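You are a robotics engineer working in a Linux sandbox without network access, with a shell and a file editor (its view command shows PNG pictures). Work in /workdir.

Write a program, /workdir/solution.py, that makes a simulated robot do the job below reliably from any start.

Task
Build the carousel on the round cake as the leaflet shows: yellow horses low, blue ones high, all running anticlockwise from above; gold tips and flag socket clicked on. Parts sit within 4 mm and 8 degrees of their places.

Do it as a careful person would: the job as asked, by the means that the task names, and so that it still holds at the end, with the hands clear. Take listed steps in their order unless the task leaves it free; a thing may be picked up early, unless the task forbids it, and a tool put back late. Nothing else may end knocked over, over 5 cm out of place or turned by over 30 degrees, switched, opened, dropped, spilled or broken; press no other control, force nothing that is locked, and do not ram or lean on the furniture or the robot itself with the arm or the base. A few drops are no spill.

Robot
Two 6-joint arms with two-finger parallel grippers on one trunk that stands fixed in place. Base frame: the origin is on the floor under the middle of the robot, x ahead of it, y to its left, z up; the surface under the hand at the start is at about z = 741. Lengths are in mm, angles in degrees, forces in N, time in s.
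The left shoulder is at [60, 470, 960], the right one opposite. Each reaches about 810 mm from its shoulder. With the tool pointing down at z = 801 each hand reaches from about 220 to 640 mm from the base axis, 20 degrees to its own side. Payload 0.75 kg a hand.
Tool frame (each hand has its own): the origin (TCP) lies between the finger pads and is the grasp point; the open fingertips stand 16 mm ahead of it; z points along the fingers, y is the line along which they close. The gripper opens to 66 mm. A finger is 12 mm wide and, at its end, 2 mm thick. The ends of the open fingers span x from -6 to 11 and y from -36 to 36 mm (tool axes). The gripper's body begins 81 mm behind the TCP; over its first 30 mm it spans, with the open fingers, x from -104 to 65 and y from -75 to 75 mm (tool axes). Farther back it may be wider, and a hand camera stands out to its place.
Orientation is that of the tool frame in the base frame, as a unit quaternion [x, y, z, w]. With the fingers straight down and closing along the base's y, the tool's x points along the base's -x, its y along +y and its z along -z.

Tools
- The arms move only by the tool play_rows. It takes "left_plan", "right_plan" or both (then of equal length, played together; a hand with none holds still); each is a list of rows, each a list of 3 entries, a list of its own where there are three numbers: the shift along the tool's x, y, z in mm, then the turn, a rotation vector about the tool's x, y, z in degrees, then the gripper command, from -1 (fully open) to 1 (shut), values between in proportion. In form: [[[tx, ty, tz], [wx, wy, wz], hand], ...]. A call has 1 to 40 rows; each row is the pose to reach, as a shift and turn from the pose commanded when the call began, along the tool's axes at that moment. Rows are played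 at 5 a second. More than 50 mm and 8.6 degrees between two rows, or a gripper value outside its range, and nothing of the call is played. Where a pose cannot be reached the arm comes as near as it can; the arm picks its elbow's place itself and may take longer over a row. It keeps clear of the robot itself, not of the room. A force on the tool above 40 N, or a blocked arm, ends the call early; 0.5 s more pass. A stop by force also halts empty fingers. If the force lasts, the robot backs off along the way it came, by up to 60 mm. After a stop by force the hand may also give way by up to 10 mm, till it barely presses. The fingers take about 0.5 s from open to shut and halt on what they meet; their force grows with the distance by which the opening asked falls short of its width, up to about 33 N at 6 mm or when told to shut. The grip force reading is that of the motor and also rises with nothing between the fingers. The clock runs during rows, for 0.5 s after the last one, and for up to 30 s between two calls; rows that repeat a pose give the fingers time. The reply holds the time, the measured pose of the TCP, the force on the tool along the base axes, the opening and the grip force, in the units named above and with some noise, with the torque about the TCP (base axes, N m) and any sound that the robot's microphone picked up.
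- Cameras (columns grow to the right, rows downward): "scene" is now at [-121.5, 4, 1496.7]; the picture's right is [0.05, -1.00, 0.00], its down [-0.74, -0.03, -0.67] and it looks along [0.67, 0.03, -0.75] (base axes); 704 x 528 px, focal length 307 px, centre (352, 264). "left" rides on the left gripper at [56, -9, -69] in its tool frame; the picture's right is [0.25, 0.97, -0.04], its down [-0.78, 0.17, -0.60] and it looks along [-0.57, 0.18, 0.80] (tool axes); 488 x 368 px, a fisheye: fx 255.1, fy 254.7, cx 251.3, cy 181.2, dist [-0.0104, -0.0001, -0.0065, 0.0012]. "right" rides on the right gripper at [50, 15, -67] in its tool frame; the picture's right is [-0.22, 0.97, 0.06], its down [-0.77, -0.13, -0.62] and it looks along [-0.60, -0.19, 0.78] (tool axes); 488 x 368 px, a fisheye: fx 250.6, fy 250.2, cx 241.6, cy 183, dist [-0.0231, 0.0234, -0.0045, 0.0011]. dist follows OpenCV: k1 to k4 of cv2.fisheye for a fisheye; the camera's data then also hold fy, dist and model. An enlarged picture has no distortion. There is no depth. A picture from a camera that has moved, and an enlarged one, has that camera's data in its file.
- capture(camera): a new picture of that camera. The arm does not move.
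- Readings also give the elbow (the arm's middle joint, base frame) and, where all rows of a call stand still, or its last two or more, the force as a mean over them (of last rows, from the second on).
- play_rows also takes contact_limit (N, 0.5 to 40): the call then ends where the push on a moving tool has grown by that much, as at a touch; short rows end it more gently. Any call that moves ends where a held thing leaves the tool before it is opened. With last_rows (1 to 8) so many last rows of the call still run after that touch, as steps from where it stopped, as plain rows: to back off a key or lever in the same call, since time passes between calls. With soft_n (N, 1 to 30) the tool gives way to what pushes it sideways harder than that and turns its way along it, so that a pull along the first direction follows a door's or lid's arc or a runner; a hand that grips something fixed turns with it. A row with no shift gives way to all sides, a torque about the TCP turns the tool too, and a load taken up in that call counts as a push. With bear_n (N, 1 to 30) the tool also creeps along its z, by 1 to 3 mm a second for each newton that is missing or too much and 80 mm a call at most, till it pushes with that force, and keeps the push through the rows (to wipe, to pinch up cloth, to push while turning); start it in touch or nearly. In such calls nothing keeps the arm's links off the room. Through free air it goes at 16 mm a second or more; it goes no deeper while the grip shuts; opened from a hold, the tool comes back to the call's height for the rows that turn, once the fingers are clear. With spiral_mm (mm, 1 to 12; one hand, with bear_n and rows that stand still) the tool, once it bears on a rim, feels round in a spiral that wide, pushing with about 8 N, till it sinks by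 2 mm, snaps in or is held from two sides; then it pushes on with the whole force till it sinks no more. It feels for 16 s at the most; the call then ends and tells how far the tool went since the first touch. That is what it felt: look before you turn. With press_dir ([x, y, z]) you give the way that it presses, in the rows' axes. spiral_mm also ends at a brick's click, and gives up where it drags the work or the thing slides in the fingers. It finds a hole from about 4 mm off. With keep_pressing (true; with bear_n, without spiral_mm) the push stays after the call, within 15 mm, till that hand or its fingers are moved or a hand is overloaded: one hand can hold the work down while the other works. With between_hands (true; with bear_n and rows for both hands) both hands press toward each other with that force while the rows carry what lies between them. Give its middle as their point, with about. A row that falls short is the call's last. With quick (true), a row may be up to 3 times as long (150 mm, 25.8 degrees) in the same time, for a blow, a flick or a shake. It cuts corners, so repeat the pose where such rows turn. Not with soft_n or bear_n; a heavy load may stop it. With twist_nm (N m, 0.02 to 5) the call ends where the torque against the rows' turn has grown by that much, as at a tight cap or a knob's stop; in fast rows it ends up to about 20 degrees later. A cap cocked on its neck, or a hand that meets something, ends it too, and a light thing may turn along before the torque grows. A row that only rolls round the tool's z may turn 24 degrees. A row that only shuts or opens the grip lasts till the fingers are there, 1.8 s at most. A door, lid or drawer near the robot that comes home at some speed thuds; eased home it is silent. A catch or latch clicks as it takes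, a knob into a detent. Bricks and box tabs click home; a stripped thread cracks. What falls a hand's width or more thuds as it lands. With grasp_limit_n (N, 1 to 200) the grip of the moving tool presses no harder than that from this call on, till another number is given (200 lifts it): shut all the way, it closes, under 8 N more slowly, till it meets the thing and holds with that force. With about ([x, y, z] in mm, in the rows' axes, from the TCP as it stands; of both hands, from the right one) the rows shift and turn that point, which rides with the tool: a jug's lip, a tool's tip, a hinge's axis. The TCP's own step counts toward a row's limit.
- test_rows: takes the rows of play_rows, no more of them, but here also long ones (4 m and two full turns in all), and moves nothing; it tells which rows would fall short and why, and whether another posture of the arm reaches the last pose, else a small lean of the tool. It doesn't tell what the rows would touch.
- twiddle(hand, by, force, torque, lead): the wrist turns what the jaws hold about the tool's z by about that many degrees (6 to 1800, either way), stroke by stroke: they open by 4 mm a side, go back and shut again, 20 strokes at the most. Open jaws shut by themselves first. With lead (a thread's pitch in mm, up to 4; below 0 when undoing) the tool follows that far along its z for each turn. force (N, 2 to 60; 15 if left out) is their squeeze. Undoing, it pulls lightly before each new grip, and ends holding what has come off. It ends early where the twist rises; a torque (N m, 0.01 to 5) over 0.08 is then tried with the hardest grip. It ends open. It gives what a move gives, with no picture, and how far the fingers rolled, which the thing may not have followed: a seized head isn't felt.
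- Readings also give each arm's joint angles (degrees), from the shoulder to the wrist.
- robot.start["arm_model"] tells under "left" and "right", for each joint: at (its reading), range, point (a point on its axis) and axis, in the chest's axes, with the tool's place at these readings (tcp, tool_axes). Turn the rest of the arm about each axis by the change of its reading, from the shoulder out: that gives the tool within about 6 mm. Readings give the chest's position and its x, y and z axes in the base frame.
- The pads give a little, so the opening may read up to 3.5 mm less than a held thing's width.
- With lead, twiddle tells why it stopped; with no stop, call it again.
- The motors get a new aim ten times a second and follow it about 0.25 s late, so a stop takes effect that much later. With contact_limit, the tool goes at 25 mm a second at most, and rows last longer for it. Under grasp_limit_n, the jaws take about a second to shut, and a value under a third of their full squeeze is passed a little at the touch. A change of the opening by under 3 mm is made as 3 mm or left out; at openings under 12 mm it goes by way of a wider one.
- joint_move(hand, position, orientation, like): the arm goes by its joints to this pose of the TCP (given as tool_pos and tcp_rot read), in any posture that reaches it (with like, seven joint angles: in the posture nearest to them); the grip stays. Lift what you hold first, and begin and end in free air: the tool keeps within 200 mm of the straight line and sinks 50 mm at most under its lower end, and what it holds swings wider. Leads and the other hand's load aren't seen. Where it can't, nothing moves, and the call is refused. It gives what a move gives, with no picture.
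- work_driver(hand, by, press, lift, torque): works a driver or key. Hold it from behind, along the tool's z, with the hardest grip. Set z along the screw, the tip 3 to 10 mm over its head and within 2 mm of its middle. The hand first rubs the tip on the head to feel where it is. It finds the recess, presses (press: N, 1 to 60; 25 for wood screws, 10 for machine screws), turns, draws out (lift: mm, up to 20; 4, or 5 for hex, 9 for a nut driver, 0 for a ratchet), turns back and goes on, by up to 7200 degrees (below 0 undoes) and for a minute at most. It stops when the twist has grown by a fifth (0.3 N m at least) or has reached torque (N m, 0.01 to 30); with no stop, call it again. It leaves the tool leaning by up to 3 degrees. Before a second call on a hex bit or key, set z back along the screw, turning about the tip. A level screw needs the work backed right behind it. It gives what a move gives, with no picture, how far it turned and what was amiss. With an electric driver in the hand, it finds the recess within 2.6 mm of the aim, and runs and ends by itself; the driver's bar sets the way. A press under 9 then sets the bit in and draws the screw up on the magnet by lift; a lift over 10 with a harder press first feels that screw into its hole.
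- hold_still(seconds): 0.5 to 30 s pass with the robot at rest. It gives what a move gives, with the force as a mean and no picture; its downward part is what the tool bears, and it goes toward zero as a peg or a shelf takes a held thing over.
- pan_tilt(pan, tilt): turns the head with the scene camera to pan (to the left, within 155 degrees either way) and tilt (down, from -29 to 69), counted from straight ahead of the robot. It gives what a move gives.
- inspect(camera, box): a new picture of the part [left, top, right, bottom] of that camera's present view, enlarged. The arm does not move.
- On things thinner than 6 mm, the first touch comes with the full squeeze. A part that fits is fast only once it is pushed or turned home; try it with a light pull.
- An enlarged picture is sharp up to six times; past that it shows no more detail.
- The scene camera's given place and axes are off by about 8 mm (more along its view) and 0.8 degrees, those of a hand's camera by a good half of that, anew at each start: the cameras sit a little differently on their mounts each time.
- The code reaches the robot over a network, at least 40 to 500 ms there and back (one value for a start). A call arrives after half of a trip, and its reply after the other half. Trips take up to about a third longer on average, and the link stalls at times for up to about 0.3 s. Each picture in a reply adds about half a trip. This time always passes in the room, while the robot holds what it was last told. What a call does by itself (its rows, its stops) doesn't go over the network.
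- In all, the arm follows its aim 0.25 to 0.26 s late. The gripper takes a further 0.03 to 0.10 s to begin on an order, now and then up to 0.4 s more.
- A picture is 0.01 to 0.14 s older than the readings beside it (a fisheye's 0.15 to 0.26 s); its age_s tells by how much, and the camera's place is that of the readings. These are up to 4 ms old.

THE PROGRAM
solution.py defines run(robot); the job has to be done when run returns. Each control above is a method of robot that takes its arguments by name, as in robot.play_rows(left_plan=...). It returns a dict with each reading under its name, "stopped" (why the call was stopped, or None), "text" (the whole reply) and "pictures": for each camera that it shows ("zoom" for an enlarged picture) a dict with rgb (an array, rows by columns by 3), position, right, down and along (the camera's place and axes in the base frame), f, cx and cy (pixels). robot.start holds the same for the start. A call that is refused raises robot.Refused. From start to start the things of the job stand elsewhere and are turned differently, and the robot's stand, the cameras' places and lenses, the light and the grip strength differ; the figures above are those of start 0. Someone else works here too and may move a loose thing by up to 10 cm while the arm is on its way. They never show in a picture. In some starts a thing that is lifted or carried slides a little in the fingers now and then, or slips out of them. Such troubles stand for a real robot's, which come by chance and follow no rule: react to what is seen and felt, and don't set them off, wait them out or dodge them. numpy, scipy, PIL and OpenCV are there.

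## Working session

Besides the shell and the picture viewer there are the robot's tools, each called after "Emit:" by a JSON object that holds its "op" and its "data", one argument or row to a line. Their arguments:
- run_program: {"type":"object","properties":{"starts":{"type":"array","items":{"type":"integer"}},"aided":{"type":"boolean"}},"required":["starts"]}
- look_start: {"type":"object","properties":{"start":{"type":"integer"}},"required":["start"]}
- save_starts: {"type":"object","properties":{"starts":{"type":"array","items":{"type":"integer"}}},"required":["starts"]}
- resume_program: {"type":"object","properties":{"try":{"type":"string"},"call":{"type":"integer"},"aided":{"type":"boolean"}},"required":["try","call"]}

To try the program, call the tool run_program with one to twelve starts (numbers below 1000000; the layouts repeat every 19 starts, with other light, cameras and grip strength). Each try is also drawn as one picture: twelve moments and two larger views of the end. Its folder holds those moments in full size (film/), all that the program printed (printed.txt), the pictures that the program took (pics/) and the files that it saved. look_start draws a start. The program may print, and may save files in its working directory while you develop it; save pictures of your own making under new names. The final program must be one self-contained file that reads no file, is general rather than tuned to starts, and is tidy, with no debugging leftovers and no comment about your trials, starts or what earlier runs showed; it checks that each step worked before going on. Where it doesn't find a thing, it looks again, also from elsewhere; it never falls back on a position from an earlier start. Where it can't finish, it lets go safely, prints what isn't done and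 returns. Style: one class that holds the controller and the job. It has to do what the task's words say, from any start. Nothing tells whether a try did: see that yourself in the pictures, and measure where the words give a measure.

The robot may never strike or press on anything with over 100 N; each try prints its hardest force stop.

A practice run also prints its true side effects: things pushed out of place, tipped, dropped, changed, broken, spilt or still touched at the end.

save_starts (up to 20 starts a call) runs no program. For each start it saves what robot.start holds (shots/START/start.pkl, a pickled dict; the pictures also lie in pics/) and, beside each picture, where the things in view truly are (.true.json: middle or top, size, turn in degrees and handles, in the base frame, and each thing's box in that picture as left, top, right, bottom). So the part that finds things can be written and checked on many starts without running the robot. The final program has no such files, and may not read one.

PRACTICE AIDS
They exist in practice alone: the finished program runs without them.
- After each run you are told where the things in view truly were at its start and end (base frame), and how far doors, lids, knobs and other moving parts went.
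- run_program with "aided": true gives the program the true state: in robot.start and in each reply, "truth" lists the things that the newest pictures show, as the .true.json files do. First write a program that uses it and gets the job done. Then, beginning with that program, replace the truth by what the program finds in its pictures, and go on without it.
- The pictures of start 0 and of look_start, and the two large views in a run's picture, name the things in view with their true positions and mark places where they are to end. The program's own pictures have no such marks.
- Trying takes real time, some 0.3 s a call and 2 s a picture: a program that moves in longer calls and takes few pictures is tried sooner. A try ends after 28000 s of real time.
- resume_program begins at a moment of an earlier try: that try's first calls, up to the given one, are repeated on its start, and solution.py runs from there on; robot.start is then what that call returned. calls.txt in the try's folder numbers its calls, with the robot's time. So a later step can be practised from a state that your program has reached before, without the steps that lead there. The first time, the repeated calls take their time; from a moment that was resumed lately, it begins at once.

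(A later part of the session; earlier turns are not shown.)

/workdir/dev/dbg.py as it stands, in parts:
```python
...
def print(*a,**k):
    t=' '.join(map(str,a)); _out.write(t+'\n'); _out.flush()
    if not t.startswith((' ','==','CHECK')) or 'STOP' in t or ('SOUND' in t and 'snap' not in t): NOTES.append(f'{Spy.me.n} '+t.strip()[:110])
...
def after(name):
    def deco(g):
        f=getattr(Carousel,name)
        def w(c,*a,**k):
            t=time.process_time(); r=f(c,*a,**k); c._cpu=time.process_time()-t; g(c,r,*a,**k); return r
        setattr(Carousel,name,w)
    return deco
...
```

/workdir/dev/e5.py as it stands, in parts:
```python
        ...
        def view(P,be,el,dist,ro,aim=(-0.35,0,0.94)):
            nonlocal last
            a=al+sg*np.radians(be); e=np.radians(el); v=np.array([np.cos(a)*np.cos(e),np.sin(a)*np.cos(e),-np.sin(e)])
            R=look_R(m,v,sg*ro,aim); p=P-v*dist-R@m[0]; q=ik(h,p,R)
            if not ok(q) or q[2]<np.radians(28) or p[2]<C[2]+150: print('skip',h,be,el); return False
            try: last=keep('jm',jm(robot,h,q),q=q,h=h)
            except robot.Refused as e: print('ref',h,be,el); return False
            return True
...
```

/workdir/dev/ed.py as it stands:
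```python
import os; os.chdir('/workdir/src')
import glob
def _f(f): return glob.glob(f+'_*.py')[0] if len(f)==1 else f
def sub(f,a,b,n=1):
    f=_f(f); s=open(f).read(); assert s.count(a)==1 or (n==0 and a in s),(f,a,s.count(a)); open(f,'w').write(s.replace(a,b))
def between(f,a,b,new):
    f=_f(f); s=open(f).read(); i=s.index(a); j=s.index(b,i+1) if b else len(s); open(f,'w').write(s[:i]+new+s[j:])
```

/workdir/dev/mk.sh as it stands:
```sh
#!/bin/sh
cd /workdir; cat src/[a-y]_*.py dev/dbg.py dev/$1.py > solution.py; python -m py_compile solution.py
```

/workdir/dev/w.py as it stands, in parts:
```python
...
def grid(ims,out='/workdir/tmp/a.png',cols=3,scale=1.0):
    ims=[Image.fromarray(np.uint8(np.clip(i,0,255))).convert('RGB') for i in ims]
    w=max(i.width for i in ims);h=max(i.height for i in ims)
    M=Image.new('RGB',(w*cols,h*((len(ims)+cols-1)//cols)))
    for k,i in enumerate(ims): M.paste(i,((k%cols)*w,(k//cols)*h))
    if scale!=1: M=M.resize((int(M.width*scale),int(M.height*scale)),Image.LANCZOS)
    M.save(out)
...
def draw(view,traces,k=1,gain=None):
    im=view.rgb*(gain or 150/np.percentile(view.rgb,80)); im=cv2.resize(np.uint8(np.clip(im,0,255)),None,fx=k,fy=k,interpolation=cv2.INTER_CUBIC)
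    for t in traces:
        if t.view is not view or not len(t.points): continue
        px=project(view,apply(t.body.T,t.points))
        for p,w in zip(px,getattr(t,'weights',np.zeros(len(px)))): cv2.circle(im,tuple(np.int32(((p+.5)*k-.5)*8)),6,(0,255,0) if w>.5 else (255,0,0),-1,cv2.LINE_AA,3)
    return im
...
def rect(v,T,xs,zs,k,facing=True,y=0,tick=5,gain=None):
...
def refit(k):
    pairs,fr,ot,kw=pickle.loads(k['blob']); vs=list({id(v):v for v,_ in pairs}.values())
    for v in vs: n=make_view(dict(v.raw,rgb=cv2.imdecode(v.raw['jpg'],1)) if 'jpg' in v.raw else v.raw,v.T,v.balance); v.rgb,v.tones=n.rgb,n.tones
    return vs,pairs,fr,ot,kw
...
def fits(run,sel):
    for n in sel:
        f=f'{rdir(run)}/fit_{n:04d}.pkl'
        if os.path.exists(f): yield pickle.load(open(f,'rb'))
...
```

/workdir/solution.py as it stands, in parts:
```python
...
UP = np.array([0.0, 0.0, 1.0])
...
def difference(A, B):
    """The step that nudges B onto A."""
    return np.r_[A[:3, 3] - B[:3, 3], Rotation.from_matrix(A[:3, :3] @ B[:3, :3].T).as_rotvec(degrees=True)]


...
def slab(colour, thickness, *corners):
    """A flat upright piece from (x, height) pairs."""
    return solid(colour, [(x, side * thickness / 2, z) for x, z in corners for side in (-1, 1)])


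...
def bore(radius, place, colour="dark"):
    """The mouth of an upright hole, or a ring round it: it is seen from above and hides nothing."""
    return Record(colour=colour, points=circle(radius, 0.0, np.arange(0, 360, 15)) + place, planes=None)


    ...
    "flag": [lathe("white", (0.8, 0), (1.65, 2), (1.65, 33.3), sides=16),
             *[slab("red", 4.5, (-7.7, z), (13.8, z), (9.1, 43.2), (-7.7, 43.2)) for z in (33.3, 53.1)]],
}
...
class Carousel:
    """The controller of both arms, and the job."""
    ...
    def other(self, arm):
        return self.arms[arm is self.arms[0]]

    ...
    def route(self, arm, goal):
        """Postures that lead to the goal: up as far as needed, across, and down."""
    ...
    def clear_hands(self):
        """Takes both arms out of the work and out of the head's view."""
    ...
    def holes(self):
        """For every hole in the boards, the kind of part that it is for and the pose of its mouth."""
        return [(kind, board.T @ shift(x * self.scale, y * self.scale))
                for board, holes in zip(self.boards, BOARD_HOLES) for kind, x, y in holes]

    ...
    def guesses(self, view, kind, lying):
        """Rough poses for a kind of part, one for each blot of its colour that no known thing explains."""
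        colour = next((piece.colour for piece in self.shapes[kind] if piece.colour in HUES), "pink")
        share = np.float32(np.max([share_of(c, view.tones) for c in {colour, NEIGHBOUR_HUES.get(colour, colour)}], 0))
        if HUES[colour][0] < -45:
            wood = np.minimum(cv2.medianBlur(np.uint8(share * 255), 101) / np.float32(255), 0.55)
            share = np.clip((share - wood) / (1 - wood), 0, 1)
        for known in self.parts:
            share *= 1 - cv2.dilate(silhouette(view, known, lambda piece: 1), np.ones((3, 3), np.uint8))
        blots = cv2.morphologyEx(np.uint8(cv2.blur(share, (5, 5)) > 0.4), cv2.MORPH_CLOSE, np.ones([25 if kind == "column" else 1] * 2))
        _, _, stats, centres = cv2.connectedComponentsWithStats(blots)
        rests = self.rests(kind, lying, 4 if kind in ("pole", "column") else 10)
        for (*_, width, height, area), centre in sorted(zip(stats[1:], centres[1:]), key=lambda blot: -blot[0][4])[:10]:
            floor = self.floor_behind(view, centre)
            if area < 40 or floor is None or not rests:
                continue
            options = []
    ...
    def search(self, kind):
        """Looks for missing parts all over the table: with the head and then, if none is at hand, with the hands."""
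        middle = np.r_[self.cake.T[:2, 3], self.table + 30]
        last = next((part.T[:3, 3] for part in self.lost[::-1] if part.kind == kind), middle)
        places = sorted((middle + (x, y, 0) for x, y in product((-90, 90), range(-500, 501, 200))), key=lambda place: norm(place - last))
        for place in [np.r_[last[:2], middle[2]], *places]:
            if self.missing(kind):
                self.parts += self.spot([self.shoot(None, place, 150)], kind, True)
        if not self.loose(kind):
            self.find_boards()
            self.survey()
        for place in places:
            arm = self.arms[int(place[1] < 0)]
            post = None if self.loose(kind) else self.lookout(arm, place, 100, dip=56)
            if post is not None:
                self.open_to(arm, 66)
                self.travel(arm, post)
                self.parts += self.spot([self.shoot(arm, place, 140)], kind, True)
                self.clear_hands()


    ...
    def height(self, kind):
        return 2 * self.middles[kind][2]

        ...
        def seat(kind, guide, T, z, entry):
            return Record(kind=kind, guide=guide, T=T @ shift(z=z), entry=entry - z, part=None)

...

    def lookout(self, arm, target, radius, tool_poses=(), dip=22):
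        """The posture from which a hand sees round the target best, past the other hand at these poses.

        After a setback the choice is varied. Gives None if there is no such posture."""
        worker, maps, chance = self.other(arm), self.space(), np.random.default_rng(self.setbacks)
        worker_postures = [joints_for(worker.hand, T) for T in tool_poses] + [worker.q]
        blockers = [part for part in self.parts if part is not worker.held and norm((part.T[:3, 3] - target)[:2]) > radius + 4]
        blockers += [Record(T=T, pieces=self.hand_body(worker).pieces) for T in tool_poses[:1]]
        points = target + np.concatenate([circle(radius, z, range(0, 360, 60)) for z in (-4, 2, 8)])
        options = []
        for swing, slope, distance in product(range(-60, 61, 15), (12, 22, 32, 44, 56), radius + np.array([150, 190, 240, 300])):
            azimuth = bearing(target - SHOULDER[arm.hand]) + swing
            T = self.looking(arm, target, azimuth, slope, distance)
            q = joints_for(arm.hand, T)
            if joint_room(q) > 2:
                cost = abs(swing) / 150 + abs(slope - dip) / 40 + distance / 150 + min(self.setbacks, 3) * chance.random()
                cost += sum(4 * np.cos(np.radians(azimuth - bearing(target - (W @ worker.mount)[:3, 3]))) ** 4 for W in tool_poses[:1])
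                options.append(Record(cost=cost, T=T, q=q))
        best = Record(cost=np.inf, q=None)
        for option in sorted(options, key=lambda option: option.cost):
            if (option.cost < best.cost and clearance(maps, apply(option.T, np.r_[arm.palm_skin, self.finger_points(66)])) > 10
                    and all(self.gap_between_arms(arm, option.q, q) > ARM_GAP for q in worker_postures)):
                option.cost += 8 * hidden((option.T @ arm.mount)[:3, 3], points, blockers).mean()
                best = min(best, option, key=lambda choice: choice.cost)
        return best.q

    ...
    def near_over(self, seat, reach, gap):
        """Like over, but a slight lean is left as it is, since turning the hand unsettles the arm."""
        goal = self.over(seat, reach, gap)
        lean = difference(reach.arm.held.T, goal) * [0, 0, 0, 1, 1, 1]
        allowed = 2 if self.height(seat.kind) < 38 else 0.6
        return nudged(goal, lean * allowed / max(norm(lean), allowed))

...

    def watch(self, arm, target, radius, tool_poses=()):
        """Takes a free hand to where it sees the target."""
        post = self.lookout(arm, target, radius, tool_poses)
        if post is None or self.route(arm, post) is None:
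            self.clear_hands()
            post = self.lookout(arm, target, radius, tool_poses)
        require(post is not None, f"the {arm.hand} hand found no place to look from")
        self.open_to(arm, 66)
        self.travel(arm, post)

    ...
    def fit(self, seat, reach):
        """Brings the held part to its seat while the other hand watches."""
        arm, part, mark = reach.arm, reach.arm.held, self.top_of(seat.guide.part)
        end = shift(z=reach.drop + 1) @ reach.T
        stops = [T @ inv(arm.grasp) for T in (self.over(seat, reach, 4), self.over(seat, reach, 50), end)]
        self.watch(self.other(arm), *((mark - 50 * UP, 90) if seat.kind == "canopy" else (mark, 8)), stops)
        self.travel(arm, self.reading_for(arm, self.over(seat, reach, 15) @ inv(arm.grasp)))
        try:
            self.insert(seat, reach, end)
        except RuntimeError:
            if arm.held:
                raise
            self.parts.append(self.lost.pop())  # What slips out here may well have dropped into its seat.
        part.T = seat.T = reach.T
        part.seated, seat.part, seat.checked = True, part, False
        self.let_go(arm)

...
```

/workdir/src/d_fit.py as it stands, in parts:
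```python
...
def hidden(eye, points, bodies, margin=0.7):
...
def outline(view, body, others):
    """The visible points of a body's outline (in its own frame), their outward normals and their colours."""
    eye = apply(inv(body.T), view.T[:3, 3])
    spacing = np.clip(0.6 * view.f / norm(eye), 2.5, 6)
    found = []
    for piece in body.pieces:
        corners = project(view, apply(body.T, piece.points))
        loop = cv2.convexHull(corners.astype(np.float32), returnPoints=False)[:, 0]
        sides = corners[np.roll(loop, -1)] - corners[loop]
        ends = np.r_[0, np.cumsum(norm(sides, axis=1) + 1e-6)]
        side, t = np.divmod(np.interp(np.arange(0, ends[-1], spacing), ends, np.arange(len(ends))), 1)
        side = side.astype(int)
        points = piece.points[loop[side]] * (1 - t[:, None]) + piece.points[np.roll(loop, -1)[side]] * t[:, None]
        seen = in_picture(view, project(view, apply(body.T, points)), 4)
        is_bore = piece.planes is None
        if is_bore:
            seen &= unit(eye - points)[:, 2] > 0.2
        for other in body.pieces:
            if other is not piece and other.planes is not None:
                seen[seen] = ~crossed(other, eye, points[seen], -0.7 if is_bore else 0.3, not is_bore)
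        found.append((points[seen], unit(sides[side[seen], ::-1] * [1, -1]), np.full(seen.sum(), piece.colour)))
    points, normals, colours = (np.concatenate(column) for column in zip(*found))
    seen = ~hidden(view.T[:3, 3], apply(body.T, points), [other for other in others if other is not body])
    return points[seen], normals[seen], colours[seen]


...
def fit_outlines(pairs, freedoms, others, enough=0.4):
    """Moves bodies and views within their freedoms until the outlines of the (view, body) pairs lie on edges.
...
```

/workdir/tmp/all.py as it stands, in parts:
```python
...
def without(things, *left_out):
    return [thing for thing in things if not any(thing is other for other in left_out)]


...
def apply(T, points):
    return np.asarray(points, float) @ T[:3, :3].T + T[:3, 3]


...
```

View /workdir/tmp/a.png

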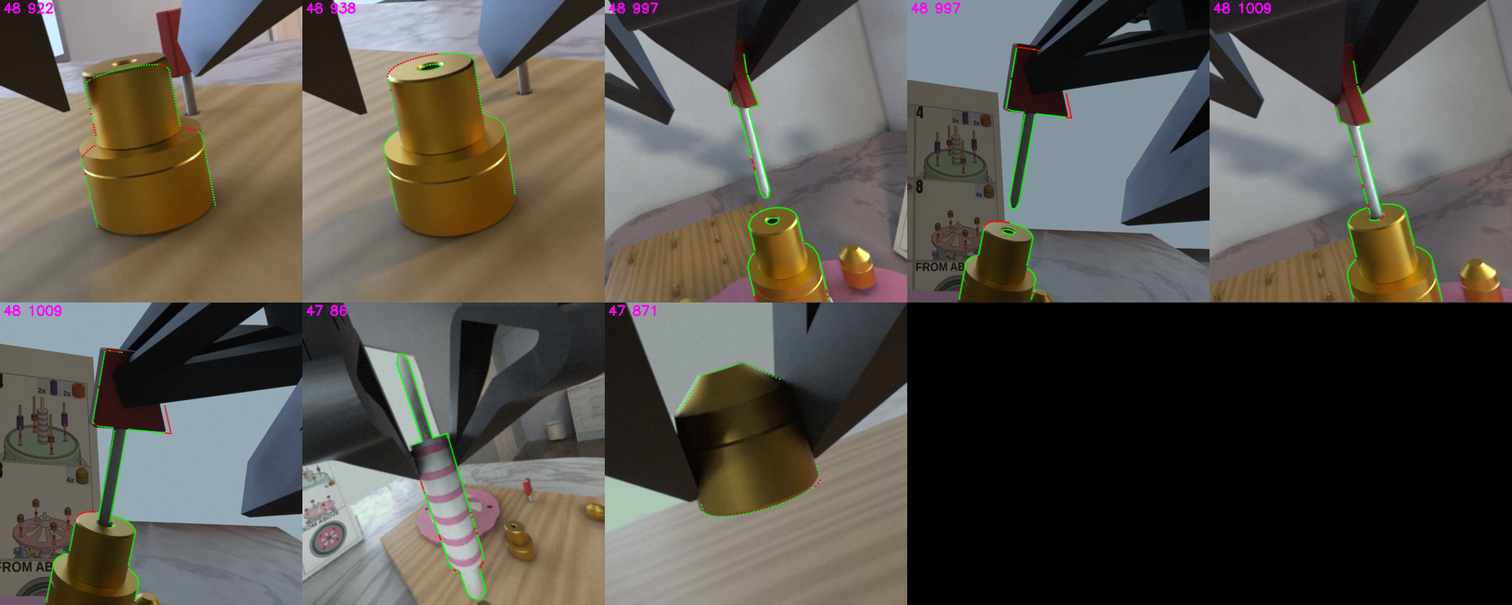

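```bash
cd /workdir/dev; python - <<'E'
from ed import *
sub('d','''    seen = ~hidden(view.T[:3, 3], apply(body.T, points), [other for other in others if other is not body])
''','''    places = apply(body.T, points)
    # The body's foot shows against what it stands on.
    places[:, 2] = np.maximum(places[:, 2], min(apply(body.T, piece.points)[:, 2].min() for piece in body.pieces) + 1.5)
    seen = ~hidden(view.T[:3, 3], places, without(others, body))
''')
E
python ev.py new2 7 42 47 48 | cut -c1-45 | paste - -; cat > k8.py <<'E'
from w import *
ims=[]
for run,n in ((48,997),(48,1000),(48,1009),(42,1029),(47,960)):
  for k in fits(run,[n]):
    vs,pairs,fr,ot,kw=refit(k); tr=fit_outlines(pairs,fr,ot,**kw)[0]; b=pairs[0][1]; print(n,np.degrees(b.T[:2,2]),b.T[:3,3]-pairs[-1][1].T[:3,3])
    for v in vs:
        v.rgb=np.float32(draw(v,tr)); ims.append(rect(v,b.T,(-20,20),(-8,58),7,tick=100))
grid(ims,cols=6)
E
python k8.py
```

```text
column         18 true [0.71 0.79 0.91 0.95] 	pole           46 true [0.   0.85 0.98 1.  ] 
hole            3 true [0.99 0.99 0.99 1.  ] 	tall spacer    11 true [0.88 0.9  0.93 0.97] 
short spacer   10 true [0.71 0.74 0.8  0.95] 	yellow horse   10 true [0.89 0.89 0.89 0.94] 
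blue horse     12 true [0.9  0.92 0.94 0.96] 	canopy         10 true [0.71 0.72 0.79 0.88] 
tip            22 true [0.63 0.76 0.85 0.94] 	socket         23 true [0.69 0.77 0.9  0.97] 
flag           20 true [0.77 0.79 0.84 0.88] 	
997 [-0.06  1.21] [ 0.28 -0.07 39.6 ]
1000 [0.69 3.16] [-0.73 -3.48 39.  ]
1009 [-0.08  0.91] [ 0.37  0.49 25.74]
1029 [-0.02  0.12] [-1.91  1.65 47.76]
960 [1.66 0.02] [-0.82  1.21 48.  ]
```

View /workdir/tmp/a.png

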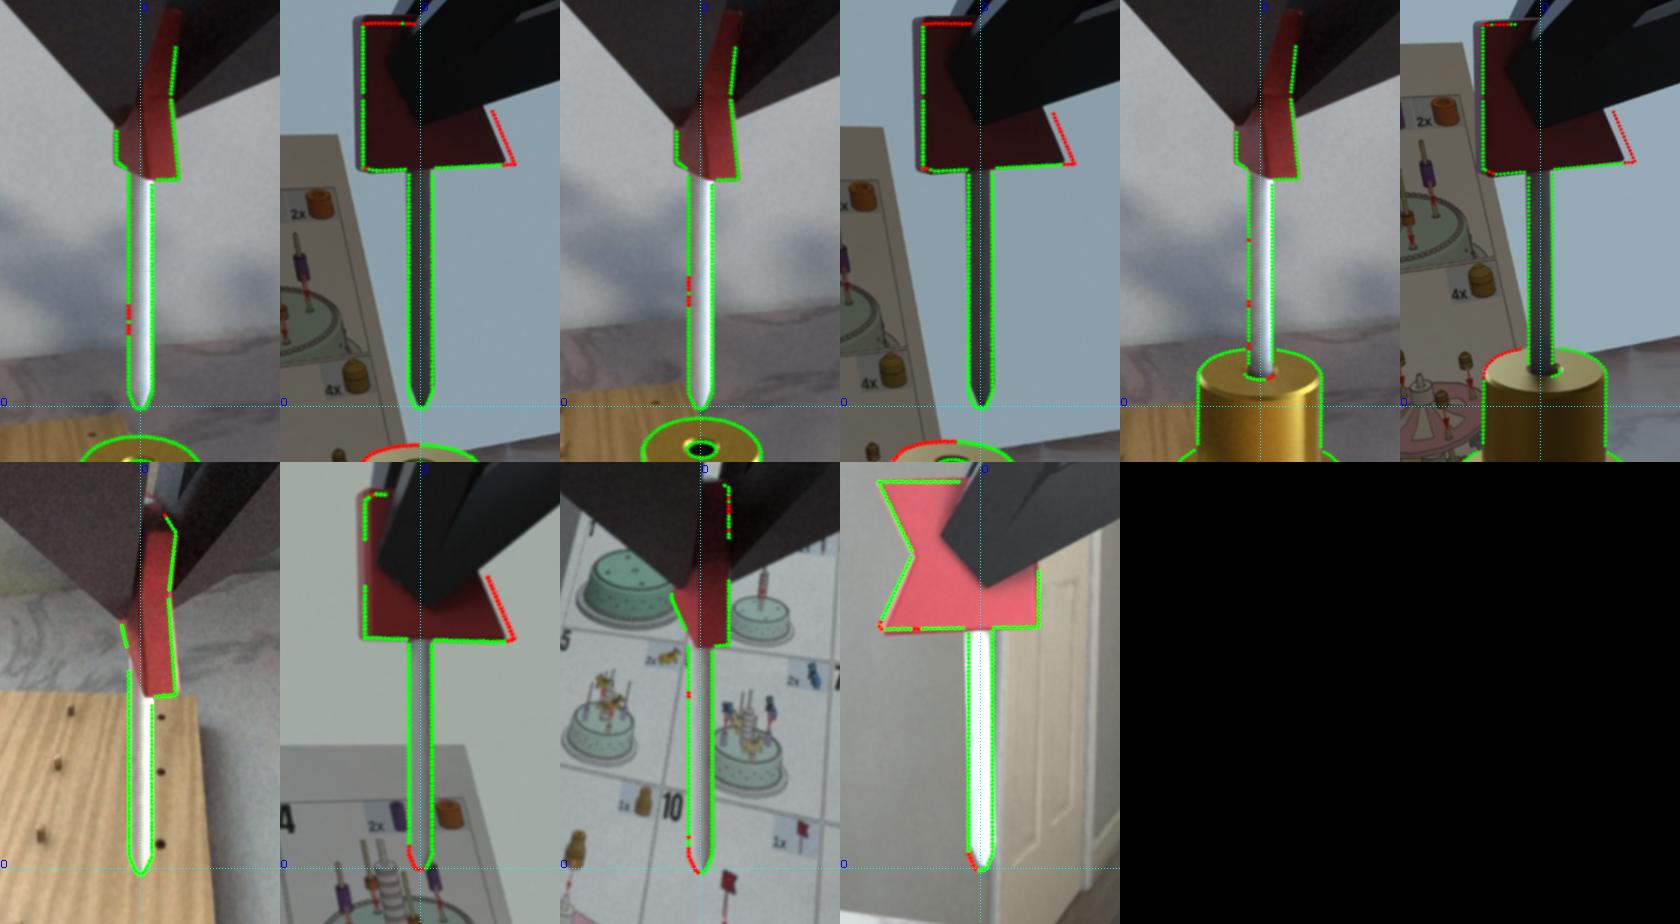

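```bash
cd /workdir/dev; python - <<'E'
from ed import *
sub('c','slab("red", 4.5, (-7.7, z), (13.8, z), (9.1, 43.2), (-7.7, 43.2)) for z in (33.3, 53.1)','slab("red", 4.5, (-8.5, z), (12.9, z), (8.2, 43.3), (-8.5, 43.3)) for z in (33.2, 53.4)')
sub('q','allowed = 2 if self.height(seat.kind) < 38 else 0.6','allowed = 2 if self.height(seat.kind) < 38 or seat.kind == "flag" else 0.6')
sub('p','abs(slope - dip) / 40 +','((slope - dip) / 25) ** 2 +')
sub('q','''    def watch(self, arm, target, radius, tool_poses=()):
        """Takes a free hand to where it sees the target."""
        post = self.lookout(arm, target, radius, tool_poses)
        if post is None or self.route(arm, post) is None:
            self.clear_hands()
            post = self.lookout(arm, target, radius, tool_poses)''','''    def watch(self, arm, target, radius, tool_poses=(), dip=22):
        """Takes a free hand to where it sees the target."""
        post = self.lookout(arm, target, radius, tool_poses, dip)
        if post is None or self.route(arm, post) is None:
            self.clear_hands()
            post = self.lookout(arm, target, radius, tool_poses, dip)''')
sub('p','def lookout(self, arm, target, radius, tool_poses=(), dip=22):','def lookout(self, arm, target, radius, tool_poses, dip):')
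sub('o','self.lookout(arm, place, 100, dip=56)','self.lookout(arm, place, 100, (), 56)')
sub('q','''        self.watch(self.other(arm), *((mark - 50 * UP, 90) if seat.kind == "canopy" else (mark, 8)), stops)
''','''        target, radius = (mark - 50 * UP, 90) if seat.kind == "canopy" else (mark, 8)
        self.watch(self.other(arm), target, radius, stops, 35 if seat.kind in ("column", "pole", "flag") else 22)
''')
sub('o','''        for known in self.parts:
            share *=''','''        holes = [Record(T=mouth, pieces=[bore(9 if tenant == "column" else 4, 0)]) for tenant, mouth in self.holes()]
        for known in self.parts + holes:
            share *=''')
E
cat >> dbg.py <<'E'
_fm=Carousel.find_mount
def _fm2(arm,pairs):
    g=arm.mount; t=time.process_time(); q=_fm(arm,pairs); print(' mount',arm.hand,'%.2f'%q,difference(arm.mount,g).round(1),'cpu %.1f'%(time.process_time()-t))
Carousel.find_mount=staticmethod(_fm2)
@after('solve_calibration')
def _(c,r,sights): print(' calib',len(sights),c.scale,[a.flaws[15:18].round(1) for a in c.arms],c.balance)
E
cat > rep.sh <<'E'
cd /workdir/runs; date
for d in $1_start*; do echo "--- $d"; cut -c1-110 $d/notes.txt | uniq -f1 | head -${2:-25}; [ -z "$3" ] || grep JUDGE $d/debug.txt | python -c "
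import sys,re
for l in sys.stdin:
    o=[]
    for p in l.split('JUDGE')[1].split('|'):
        if not p.strip(): continue
        w=p.split(); d={x[0]:float(x[1:]) for x in w[1:]}
        if w[0] in('flag','cano','tip','sock') or d['t']>3 or abs(d.get('y',0))>3 or (d['r']>20 and abs(d['a'])>2): o.append(p.strip())
    print('   J',len(l.split('|')),' | '.join(o))"; done
E
cat xa.py; sh mk.sh xa; wc -l ../solution.py
```

```text
def experiment(c):
    c.build(); judge(c); print('DONE',sum(bool(s.part) for s in c.seats),c.reply['t'])
1975 ../solution.py
```

Emit:
{"op": "run_program", "data": {
  "starts": [43,44,45,131,117,105,46,49],
  "aided": true
}}

```text
start 43: the program ran to its end; ended at 2823 s after 1555 calls; force stops 0; side effects: none; picture: runs/031_start43/film.png
truly, at the start (base frame, mm): round mint cake middle [467.0, 72.0, 782.0], turned 118.0 degrees; striped column middle [505.0, -203.0, 840.0], turned 46.0 degrees; carousel pole middle [630.0, 463.0, 821.0], turned -97.0 degrees; short spacer middle [544.0, 412.0, 775.0], turned -175.0 degrees; sugar horse middle [419.0, 410.0, 790.0], turned 167.0 degrees; carousel pole middle [636.0, 406.0, 821.0], turned -86.0 degrees; tall spacer middle [575.0, 448.0, 784.0], turned 11.0 degrees; sugar horse middle [500.0, 398.0, 790.0], turned 99.0 degrees; carousel pole middle [640.0, 348.0, 821.0], turned -86.0 degrees; short spacer middle [568.0, 360.0, 775.0], turned 101.0 degrees; sugar horse middle [505.0, 292.0, 790.0], turned -9.0 degrees; carousel pole middle [645.0, 290.0, 821.0], turned -86.0 degrees; tall spacer middle [573.0, 273.0, 784.0], turned 101.0 degrees; sugar horse middle [408.0, 320.0, 790.0], turned -93.0 degrees; carousel canopy middle [612.0, -290.0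, 789.0], turned 63.0 degrees; sugar flag middle [472.0, -369.0, 775.0], turned -96.0 degrees
truly, at the end (base frame, mm): round mint cake middle [467.0, 72.0, 782.0], turned 118.0 degrees; striped column middle [467.0, 72.0, 873.0], turned 18.0 degrees; carousel pole middle [407.0, 91.0, 854.0], turned 127.0 degrees; short spacer middle [407.0, 90.0, 822.0], turned -99.0 degrees; sugar horse middle [528.0, 53.0, 852.0], turned 73.0 degrees; carousel pole middle [485.0, 133.0, 854.0], turned -118.0 degrees; tall spacer middle [448.0, 11.0, 832.0], turned 59.0 degrees; sugar horse middle [484.0, 133.0, 871.0], turned 165.0 degrees; carousel pole middle [528.0, 53.0, 854.0], turned 162.0 degrees; short spacer middle [528.0, 54.0, 822.0], turned 82.0 degrees; sugar horse middle [407.0, 91.0, 852.0], turned -107.0 degrees; carousel pole middle [448.0, 11.0, 854.0], turned -53.0 degrees; tall spacer middle [484.0, 133.0, 832.0], turned 105.0 degrees; sugar horse middle [448.0, 11.0, 871.0], turned -18.0 degrees; carousel canopy middle [467.0, 73.0, 930.0], turned 27.0 degrees; sugar flag middle [464.0, 70.0, 996.0], turned -152.0 degrees
22 notes

start 44: the program ran to its end; ended at 2049 s after 1093 calls; force stops 0; side effects: none; picture: runs/031_start44/film.png
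truly, at the start (base frame, mm): round mint cake middle [506.0, -32.0, 772.0], turned -109.0 degrees; striped column middle [460.0, -233.0, 831.0], turned 167.0 degrees; short spacer middle [399.0, -224.0, 764.0], turned 27.0 degrees; sugar horse middle [456.0, 281.0, 780.0], turned 37.0 degrees; carousel pole middle [613.0, 363.0, 812.0], turned -108.0 degrees; tall spacer middle [537.0, 431.0, 774.0], turned -175.0 degrees; sugar horse middle [370.0, 381.0, 780.0], turned -110.0 degrees; carousel pole middle [618.0, 305.0, 812.0], turned -85.0 degrees; short spacer middle [430.0, -402.0, 764.0], turned -85.0 degrees; sugar horse middle [379.0, 277.0, 780.0], turned -76.0 degrees; carousel pole middle [624.0, 246.0, 812.0], turned -106.0 degrees; tall spacer middle [538.0, 249.0, 774.0], turned -39.0 degrees; sugar horse middle [452.0, 398.0, 780.0], turned 166.0 degrees; carousel canopy middle [566.0, -323.0, 779.0], turned 39.0 degrees; sugar flag middle [472.0, -403.0, 765.0], turned -86.0 degrees; pole tip middle [540.0, 373.0, 766.0], turned -61.0 degrees
truly, at the end (base frame, mm): round mint cake middle [506.0, -32.0, 772.0], turned -109.0 degrees; striped column middle [506.0, -32.0, 864.0], turned -151.0 degrees; carousel pole middle [535.0, -89.0, 845.0], turned -98.0 degrees; short spacer middle [460.0, -232.0, 760.0], turned 43.0 degrees; sugar horse middle [456.0, 281.0, 780.0], turned 37.0 degrees; carousel pole middle [449.0, -60.0, 845.0], turned -167.0 degrees; tall spacer middle [537.0, 431.0, 774.0], turned -175.0 degrees; sugar horse middle [370.0, 381.0, 780.0], turned -110.0 degrees; carousel pole middle [479.0, 25.0, 845.0], turned -100.0 degrees; short spacer middle [565.0, -3.0, 813.0], turned -127.0 degrees; sugar horse middle [379.0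, 277.0, 780.0], turned -76.0 degrees; carousel pole middle [565.0, -3.0, 845.0], turned -164.0 degrees; tall spacer middle [535.0, -89.0, 822.0], turned 47.0 degrees; sugar horse middle [452.0, 398.0, 780.0], turned 166.0 degrees; carousel canopy middle [566.0, -323.0, 779.0], turned 39.0 degrees; sugar flag middle [472.0, -403.0, 765.0], turned -86.0 degrees
25 notes

start 45: the program ran to its end; ended at 2060 s after 1048 calls; force stops 0; side effects: none; picture: runs/031_start45/film.png
truly, at the start (base frame, mm): round mint cake middle [454.0, 42.0, 770.0], turned -171.0 degrees; striped column middle [425.0, -234.0, 828.0], turned -93.0 degrees; carousel pole middle [502.0, 447.0, 809.0], turned -95.0 degrees; short spacer middle [440.0, 388.0, 763.0], turned 151.0 degrees; sugar horse middle [303.0, 434.0, 779.0], turned -43.0 degrees; carousel pole middle [497.0, 390.0, 809.0], turned -95.0 degrees; tall spacer middle [422.0, 427.0, 773.0], turned 57.0 degrees; sugar horse middle [362.0, 422.0, 779.0], turned -94.0 degrees; carousel pole middle [491.0, 332.0, 809.0], turned -95.0 degrees; short spacer middle [416.0, 359.0, 763.0], turned 7.0 degrees; sugar horse middle [329.0, 326.0, 779.0], turned 111.0 degrees; carousel pole middle [486.0, 275.0, 809.0], turned -95.0 degrees; tall spacer middle [385.0, 282.0, 773.0], turned -177.0 degrees; sugar horse middle [278.0, 299.0, 779.0], turned -14.0 degrees; carousel canopy middle [549.0, -310.0, 777.0], turned -148.0 degrees; sugar flag middle [419.0, -401.0, 764.0], turned -92.0 degrees
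truly, at the end (base frame, mm): round mint cake middle [454.0, 42.0, 770.0], turned -171.0 degrees; striped column middle [454.0, 42.0, 861.0], turned 15.0 degrees; short spacer middle [403.0, 78.0, 810.0], turned -61.0 degrees; sugar horse middle [403.0, 78.0, 839.0], turned -126.0 degrees; carousel pole middle [505.0, 5.0, 842.0], turned 156.0 degrees; tall spacer middle [417.0, -10.0, 820.0], turned 132.0 degrees; sugar horse middle [417.0, -9.0, 859.0], turned -41.0 degrees; carousel pole middle [418.0, -9.0, 842.0], turned -44.0 degrees; short spacer middle [505.0, 5.0, 810.0], turned 86.0 degrees; sugar horse middle [505.0, 5.0, 839.0], turned 55.0 degrees; carousel pole middle [402.0, 78.0, 842.0], turned -137.0 degrees; tall spacer middle [491.0, 92.0, 820.0], turned -141.0 degrees; sugar horse middle [491.0, 92.0, 859.0], turned 142.0 degrees; carousel canopy middle [454.0, 42.0, 917.0], turned -170.0 degrees; sugar flag middle [458.0, 43.0, 982.0], turned 9.0 degrees; pole tip middle [491.0, 94.0, 914.0], turned -10.0 degrees
9 notes

start 131: the program ran to its end; ended at 1571 s after 1004 calls; force stops 0; side effects: none; picture: runs/031_start131/film.png
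truly, at the start (base frame, mm): round mint cake middle [388.0, 33.0, 789.0], turned 61.0 degrees; striped column middle [405.0, -226.0, 848.0], turned -36.0 degrees; carousel pole middle [654.0, 362.0, 829.0], turned -109.0 degrees; short spacer middle [534.0, 334.0, 782.0], turned 153.0 degrees; sugar horse middle [425.0, 394.0, 798.0], turned -42.0 degrees; carousel pole middle [634.0, 308.0, 829.0], turned -95.0 degrees; tall spacer middle [592.0, 375.0, 791.0], turned 114.0 degrees; sugar horse middle [492.0, 383.0, 798.0], turned -76.0 degrees; carousel pole middle [616.0, 251.0, 829.0], turned -109.0 degrees; short spacer middle [534.0, 266.0, 782.0], turned -116.0 degrees; sugar horse middle [465.0, 270.0, 798.0], turned -52.0 degrees; carousel pole middle [596.0, 196.0, 829.0], turned -107.0 degrees; tall spacer middle [509.0, 234.0, 791.0], turned 177.0 degrees; sugar horse middle [393.0, 304.0, 798.0], turned 13.0 degrees; carousel canopy middle [435.0, -370.0, 796.0], turned 166.0 degrees; sugar flag middle [311.0, -367.0, 783.0], turned -124.0 degrees
truly, at the end (base frame, mm): round mint cake middle [388.0, 33.0, 789.0], turned 61.0 degrees; striped column middle [388.0, 33.0, 881.0], turned 14.0 degrees; carousel pole middle [406.0, -28.0, 862.0], turned -61.0 degrees; short spacer middle [450.0, 50.0, 830.0], turned -34.0 degrees; sugar horse middle [449.0, 50.0, 859.0], turned 103.0 degrees; carousel pole middle [327.0, 16.0, 862.0], turned -56.0 degrees; tall spacer middle [405.0, -28.0, 839.0], turned 170.0 degrees; sugar horse middle [405.0, -28.0, 879.0], turned 21.0 degrees; carousel pole middle [371.0, 94.0, 862.0], turned -130.0 degrees; short spacer middle [327.0, 15.0, 830.0], turned 33.0 degrees; sugar horse middle [327.0, 15.0, 859.0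], turned -75.0 degrees; carousel pole middle [449.0, 50.0, 862.0], turned 163.0 degrees; tall spacer middle [370.0, 94.0, 839.0], turned -18.0 degrees; sugar horse middle [371.0, 94.0, 879.0], turned -168.0 degrees; carousel canopy middle [389.0, 33.0, 938.0], turned -119.0 degrees; sugar flag middle [387.0, 30.0, 1004.0], turned -118.0 degrees
5 notes

start 117: the program ran to its end; ended at 547 s after 300 calls; force stops 0; side effects: none; picture: runs/031_start117/film.png
truly, at the start (base frame, mm): round mint cake middle [437.0, 11.0, 784.0], turned -3.0 degrees; striped column middle [370.0, -214.0, 844.0], turned -46.0 degrees; carousel pole middle [672.0, 326.0, 824.0], turned -115.0 degrees; short spacer middle [587.0, 299.0, 776.0], turned 50.0 degrees; sugar horse middle [462.0, 373.0, 793.0], turned -103.0 degrees; carousel pole middle [645.0, 268.0, 824.0], turned -116.0 degrees; tall spacer middle [619.0, 350.0, 786.0], turned 10.0 degrees; sugar horse middle [519.0, 385.0, 793.0], turned -147.0 degrees; carousel pole middle [618.0, 219.0, 824.0], turned -147.0 degrees; short spacer middle [530.0, 265.0, 776.0], turned -104.0 degrees; sugar horse middle [473.0, 276.0, 793.0], turned -146.0 degrees; carousel pole middle [590.0, 166.0, 824.0], turned -115.0 degrees; tall spacer middle [521.0, 178.0, 786.0], turned 6.0 degrees; sugar horse middle [411.0, 258.0, 793.0], turned -43.0 degrees; carousel canopy middle [469.0, -315.0, 791.0], turned 147.0 degrees; sugar flag middle [345.0, -386.0, 777.0], turned -83.0 degrees
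truly, at the end (base frame, mm): round mint cake middle [437.0, 11.0, 784.0], turned -3.0 degrees; striped column middle [471.0, -152.0, 757.0], turned 89.0 degrees; carousel pole middle [672.0, 326.0, 824.0], turned -115.0 degrees; short spacer middle [587.0, 299.0, 776.0], turned 50.0 degrees; sugar horse middle [462.0, 373.0, 793.0], turned -103.0 degrees; carousel pole middle [645.0, 268.0, 824.0], turned -116.0 degrees; tall spacer middle [619.0, 350.0, 786.0], turned 10.0 degrees; sugar horse middle [519.0, 385.0, 793.0], turned -147.0 degrees; carousel pole middle [618.0, 219.0, 824.0], turned -147.0 degrees; short spacer middle [530.0, 265.0, 776.0], turned -104.0 degrees; sugar horse middle [473.0, 276.0, 793.0], turned -146.0 degrees; carousel pole middle [590.0, 166.0, 824.0], turned -115.0 degrees; tall spacer middle [521.0, 178.0, 786.0], turned 6.0 degrees; sugar horse middle [411.0, 258.0, 793.0], turned -43.0 degrees; carousel canopy middle [468.0, -321.0, 791.0], turned 148.0 degrees; sugar flag middle [347.0, -397.0, 777.0], turned -83.0 degrees
21 notes

start 105: the program ran to its end; ended at 2539 s after 1246 calls; force stops 0; side effects: none; picture: runs/031_start105/film.png
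truly, at the start (base frame, mm): round mint cake middle [502.0, 51.0, 788.0], turned -4.0 degrees; striped column middle [449.0, -168.0, 847.0], turned 164.0 degrees; carousel pole middle [579.0, 501.0, 827.0], turned -61.0 degrees; short spacer middle [481.0, 435.0, 780.0], turned 53.0 degrees; sugar horse middle [357.0, 473.0, 796.0], turned -3.0 degrees; carousel pole middle [579.0, 443.0, 827.0], turned -105.0 degrees; tall spacer middle [514.0, 472.0, 790.0], turned 127.0 degrees; sugar horse middle [409.0, 459.0, 796.0], turned -90.0 degrees; carousel pole middle [577.0, 383.0, 827.0], turned -89.0 degrees; short spacer middle [513.0, 379.0, 780.0], turned -36.0 degrees; sugar horse middle [371.0, 357.0, 796.0], turned -127.0 degrees; carousel pole middle [576.0, 325.0, 827.0], turned -93.0 degrees; tall spacer middle [487.0, 349.0, 790.0], turned 136.0 degrees; sugar horse middle [426.0, 376.0, 796.0], turned 66.0 degrees; carousel canopy middle [571.0, -232.0, 795.0], turned 16.0 degrees; sugar flag middle [451.0, -338.0, 781.0], turned -89.0 degrees
truly, at the end (base frame, mm): round mint cake middle [502.0, 50.0, 788.0], turned -4.0 degrees; striped column middle [502.0, 50.0, 880.0], turned 126.0 degrees; carousel pole middle [461.0, 98.0, 861.0], turned -100.0 degrees; short spacer middle [551.0, 91.0, 828.0], turned 40.0 degrees; sugar horse middle [551.0, 91.0, 858.0], turned 128.0 degrees; carousel pole middle [453.0, 8.0, 861.0], turned -173.0 degrees; tall spacer middle [544.0, 2.0, 838.0], turned -139.0 degrees; sugar horse middle [461.0, 99.0, 878.0], turned -137.0 degrees; carousel pole middle [544.0, 1.0, 861.0], turned -126.0 degrees; short spacer middle [454.0, 8.0, 828.0], turned 155.0 degrees; sugar horse middle [454.0, 8.0, 858.0], turned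 -50.0 degrees; carousel pole middle [551.0, 91.0, 861.0], turned -106.0 degrees; tall spacer middle [461.0, 99.0, 838.0], turned 16.0 degrees; sugar horse middle [543.0, 2.0, 878.0], turned 41.0 degrees; carousel canopy middle [503.0, 50.0, 937.0], turned 85.0 degrees; sugar flag middle [502.0, 46.0, 1003.0], turned -93.0 degrees
5 notes

start 46: the program ran to its end; ended at 2417 s after 1114 calls; force stops 0; side effects: none; picture: runs/031_start46/film.png
truly, at the start (base frame, mm): round mint cake middle [510.0, -9.0, 769.0], turned 178.0 degrees; striped column middle [361.0, -254.0, 825.0], turned 87.0 degrees; carousel pole middle [671.0, 396.0, 807.0], turned -99.0 degrees; short spacer middle [569.0, 346.0, 762.0], turned 170.0 degrees; sugar horse middle [466.0, 395.0, 777.0], turned -94.0 degrees; carousel pole middle [663.0, 338.0, 807.0], turned -72.0 degrees; tall spacer middle [580.0, 402.0, 771.0], turned 155.0 degrees; sugar horse middle [509.0, 391.0, 777.0], turned 79.0 degrees; carousel pole middle [654.0, 282.0, 807.0], turned -65.0 degrees; short spacer middle [594.0, 288.0, 762.0], turned -141.0 degrees; sugar horse middle [491.0, 269.0, 777.0], turned 119.0 degrees; carousel pole middle [639.0, 228.0, 807.0], turned -90.0 degrees; tall spacer middle [566.0, 263.0, 771.0], turned -178.0 degrees; sugar horse middle [437.0, 288.0, 777.0], turned -84.0 degrees; carousel canopy middle [471.0, -335.0, 776.0], turned -79.0 degrees; sugar flag middle [345.0, -417.0, 762.0], turned -83.0 degrees
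truly, at the end (base frame, mm): round mint cake middle [510.0, -9.0, 769.0], turned 178.0 degrees; striped column middle [510.0, -9.0, 857.0], turned 166.0 degrees; sugar horse middle [464.0, -50.0, 836.0], turned -47.0 degrees; carousel pole middle [551.0, -55.0, 839.0], turned -149.0 degrees; tall spacer middle [551.0, -55.0, 817.0], turned 57.0 degrees; sugar horse middle [551.0, -56.0, 855.0], turned 41.0 degrees; carousel pole middle [464.0, -50.0, 839.0], turned -149.0 degrees; short spacer middle [464.0, -50.0, 808.0], turned -120.0 degrees; sugar horse middle [555.0, 33.0, 836.0], turned 133.0 degrees; carousel pole middle [555.0, 33.0, 839.0], turned -148.0 degrees; tall spacer middle [469.0, 37.0, 817.0], turned 166.0 degrees; sugar horse middle [469.0, 37.0, 855.0], turned -139.0 degrees; carousel canopy middle [510.0, -9.0, 912.0], turned -93.0 degrees; sugar flag middle [510.0, -5.0, 976.0], turned 90.0 degrees; pole tip middle [463.0, -49.0, 909.0], turned 3.0 degrees; pole tip middle [469.0, 36.0, 909.0], turned -95.0 degrees
9 notes

start 49: the program ran to its end; ended at 1974 s after 1126 calls; force stops 0; side effects: none; picture: runs/031_start49/film.png
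truly, at the start (base frame, mm): round mint cake middle [428.0, -76.0, 783.0], turned -12.0 degrees; striped column middle [337.0, -275.0, 840.0], turned 91.0 degrees; carousel pole middle [545.0, 342.0, 822.0], turned -89.0 degrees; short spacer middle [271.0, -299.0, 776.0], turned 101.0 degrees; sugar horse middle [387.0, 329.0, 792.0], turned -82.0 degrees; carousel pole middle [547.0, 281.0, 822.0], turned -89.0 degrees; tall spacer middle [472.0, 322.0, 786.0], turned 54.0 degrees; sugar horse middle [315.0, 187.0, 792.0], turned -102.0 degrees; carousel pole middle [548.0, 224.0, 822.0], turned -89.0 degrees; short spacer middle [451.0, 271.0, 776.0], turned -65.0 degrees; sugar horse middle [345.0, 314.0, 792.0], turned -68.0 degrees; carousel pole middle [543.0, 172.0, 822.0], turned -98.0 degrees; tall spacer middle [481.0, 155.0, 786.0], turned -155.0 degrees; sugar horse middle [397.0, 220.0, 792.0], turned -166.0 degrees; carousel canopy middle [453.0, -341.0, 790.0], turned -1.0 degrees; sugar flag middle [358.0, -438.0, 777.0], turned -82.0 degrees
truly, at the end (base frame, mm): round mint cake middle [428.0, -76.0, 783.0], turned -12.0 degrees; striped column middle [429.0, -76.0, 872.0], turned 134.0 degrees; carousel pole middle [376.0, -109.0, 854.0], turned -91.0 degrees; short spacer middle [376.0, -109.0, 823.0], turned 13.0 degrees; sugar horse middle [377.0, -109.0, 851.0], turned -57.0 degrees; carousel pole middle [396.0, -25.0, 854.0], turned -115.0 degrees; tall spacer middle [395.0, -25.0, 832.0], turned 33.0 degrees; sugar horse middle [396.0, -24.0, 870.0], turned -148.0 degrees; carousel pole middle [461.0, -128.0, 854.0], turned -158.0 degrees; short spacer middle [480.0, -43.0, 823.0], turned 171.0 degrees; sugar horse middle [481.0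, -44.0, 851.0], turned 123.0 degrees; carousel pole middle [481.0, -44.0, 854.0], turned -91.0 degrees; tall spacer middle [461.0, -129.0, 832.0], turned 161.0 degrees; sugar horse middle [461.0, -128.0, 870.0], turned 34.0 degrees; carousel canopy middle [429.0, -76.0, 928.0], turned 77.0 degrees; sugar flag middle [430.0, -72.0, 991.0], turned 77.0 degrees
3 notes
```

```bash
cd /workdir/dev; sh rep.sh 031 26 1; grep -h '^ mount' ../runs/031*/debug.txt | cut -d' ' -f4 | paste -s;  grep -h '^ calib' ../runs/031*/debug.txt | sed 's/{.*//; s/array//g'
```

```text
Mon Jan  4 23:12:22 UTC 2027
--- 031_start105
608 yellow horse: the yellow horse stuck on its way down
1245 The carousel is built.
1246 DONE 20 2537.7
   J 15 cano r1 a-41 z149 t0 y-1 | flag r4 a-41 z215 t5 y1
--- 031_start117
122 STOP 122 stopped in row 8 (right hand): the held thing left the tool; the commanded pose is now the measur
122 column: stopped in row 8 (right hand): the held thing left the tool; the commanded pose is now the measure
128 UNSEEN 128 7.0 [0.7 0.  0.1 0.3 0.4 0.3] [0.48]
136 column: the column could not be made out over its place
144 UNSEEN 144 7.0 [ 2.3 -0.2  0.4  2.8  1.2 -1.9] [0.42]
148 UNSEEN 148 7.0 [ 2.3 -0.2  0.4  2.8  1.2 -1.9] [0.22]
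151 SOUND 151 heard: thud
158 lose socket [ 359. -274.  772.] survey
158 spot socket [ 362. -290.  772.] up 1.0 like 0.64 q 1.00
170 column: the fingers did not close on the column
261 lose tip [ 319. -203.  771.] survey
261 spot tip [ 317. -210.  772.] up 1.0 like -0.12 q 1.00
277 column: the fingers did not close on the column
296 Giving up: the column could not be fitted.
299 Not done: a column is not fitted; a pole is not fitted; a pole is not fitted; a pole is not fitted; a pole
300 DONE 0 546.5
   J 1 
--- 031_start131
733 lose tip [ 364. -170.  775.] look_at_part
733 tip: the tip is not where it was seen
738 spot tip [ 404. -245.  775.] up 1.0 like -0.01 q 1.00
1003 The carousel is built.
1004 DONE 20 1570.5
   J 15 hors r63 a-0 z90 t0 y5 | hors r63 a-0 z90 t0 y-4 | cano r1 a-16 z149 t0 y0 | flag r3 a-34 z215 t5 y1
--- 031_start43
541 STOP 541 stopped in row 10 (right hand): the held thing left the tool; the commanded pose is now the measu
541 lose yellow horse [373. -65. 789.] play
541 yellow horse: the yellow horse slipped out of the fingers
546 spot yellow horse [374. -72. 746.] up 1.0 like 0.76 q 0.97
795 search canopy missing 1 cpu 7.5
795 canopy: no canopy was found
873 search canopy missing 1 cpu 7.4
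873 canopy: no canopy was found
951 search canopy missing 1 cpu 7.5
951 canopy: no canopy was found
1029 search canopy missing 1 cpu 8.4
1029 canopy: no canopy was found
1107 search canopy missing 1 cpu 8.5
1107 canopy: no canopy was found
1163 spot canopy [ 608. -285.  770.] up 1.0 like 0.44 q 0.95
1165 search canopy missing 0 cpu 4.9
1207 canopy: the canopy stuck on its way down
1354 lose tip [ 425. -287.  770.] survey
1354 spot tip [ 433. -350.  770.] up 1.0 like 0.21 q 0.86
1390 tip: the left arm found no free way
1554 The carousel is built.
1555 DONE 20 2822.7
   J 15 cano r1 a17 z148 t0 y-1 | flag r4 a-39 z214 t4 y0
--- 031_start44
412 lose short spacer [ 403. -228.  758.] look_at_part
412 short spacer: the short spacer is not where it was seen
430 search short spacer missing 1 cpu 1.5
463 SOUND 463 heard: thud
540 search short spacer missing 1 cpu 8.7
540 short spacer: no short spacer was found
609 search short spacer missing 1 cpu 8.9
609 short spacer: no short spacer was found
678 search short spacer missing 1 cpu 8.9
678 short spacer: no short spacer was found
747 search short spacer missing 1 cpu 9.0
747 short spacer: no short spacer was found
816 search short spacer missing 1 cpu 8.8
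816 short spacer: no short spacer was found
885 search short spacer missing 1 cpu 8.6
885 short spacer: no short spacer was found
954 search short spacer missing 1 cpu 8.9
954 short spacer: no short spacer was found
1023 search short spacer missing 1 cpu 9.1
1023 short spacer: no short spacer was found
1092 search short spacer missing 1 cpu 10.0
1092 short spacer: no short spacer was found
1092 Giving up: the short spacer could not be fitted.
1092 Not done: a short spacer is not fitted; a tall spacer is not fitted; a yellow horse is not fitted; a yell
1093 DONE 7 2047.6
   J 7 
--- 031_start45
378 spot tall spacer [371. 342. 757.] up 1.0 like 0.70 q 0.99
378 lose tall spacer [386. 285. 757.] look_at_part
378 tall spacer: the tall spacer is not where it was seen
1044 BAD blue horse [-1.3 -1.5  1.4 -1.5 -0.  -8.9] [0.9 1.  0. ]
1045 blue horse: no hand can set the blue horse right
1047 Not done: a blue horse sits badly.
1048 DONE 20 2055.8
   J 15 hors r63 a0 z89 t0 y-5 | cano r0 a36 z147 t0 y1 | flag r4 a-40 z212 t5 y0
--- 031_start46
413 spot short spacer [514. 307. 764.] up 0.0 like 0.52 q 0.60
413 lose short spacer [572. 350. 756.] look_at_part
413 short spacer: the short spacer is not where it was seen
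423 spot short spacer [521. 302. 756.] up 1.0 like 0.76 q 0.97
423 lose short spacer [515. 304. 764.] look_at_part
423 short spacer: the short spacer is not where it was seen
435 spot short spacer [522. 303. 755.] up 1.0 like 0.42 q 0.60
1113 The carousel is built.
1114 DONE 20 2415.7
   J 15 cano r0 a-43 z143 t0 y-1 | flag r4 a-43 z207 t5 y2
--- 031_start49
712 blue horse: the right arm found no free way
1125 The carousel is built.
1126 DONE 20 1973.4
   J 15 cano r1 a-33 z145 t0 y-1 | flag r4 a30 z208 t4 y-1
0.97	0.98	0.97	0.97	0.98	0.97	0.98	0.99	0.99	0.97	0.95	0.97	0.99	1.00	1.00	0.96
 calib 22 1.0263827618857344 [([0.6, 0.1, 0. ]), ([ 0.3, -0. ,  0.1])] 
 calib 21 1.0467804098472004 [([ 0.3,  0.2, -0. ]), ([0.5, 0.1, 0. ])] 
 calib 23 1.0284914776829015 [([0.6, 0. , 0.4]), ([ 0.5, -0. ,  0.2])] 
 calib 23 1.0155239352925227 [([ 0.7,  0.1, -0.4]), ([ 0.4, -0.2,  0.2])] 
 calib 23 1.0352627536729389 [([0.9, 0. , 0.1]), ([ 0.4, -0. ,  1. ])] 
 calib 23 1.0133996422421414 [([ 0.6, -0. , -0.4]), ([0.5, 0.1, 0.4])] 
 calib 22 0.9904288587771842 [([ 0.6, -0.2,  0.1]), ([0.5, 0.1, 0.4])] 
 calib 23 0.9927854028652621 [([ 0.6,  0. , -0.2]), ([ 0.2, -0. ,  0.6])] 
```

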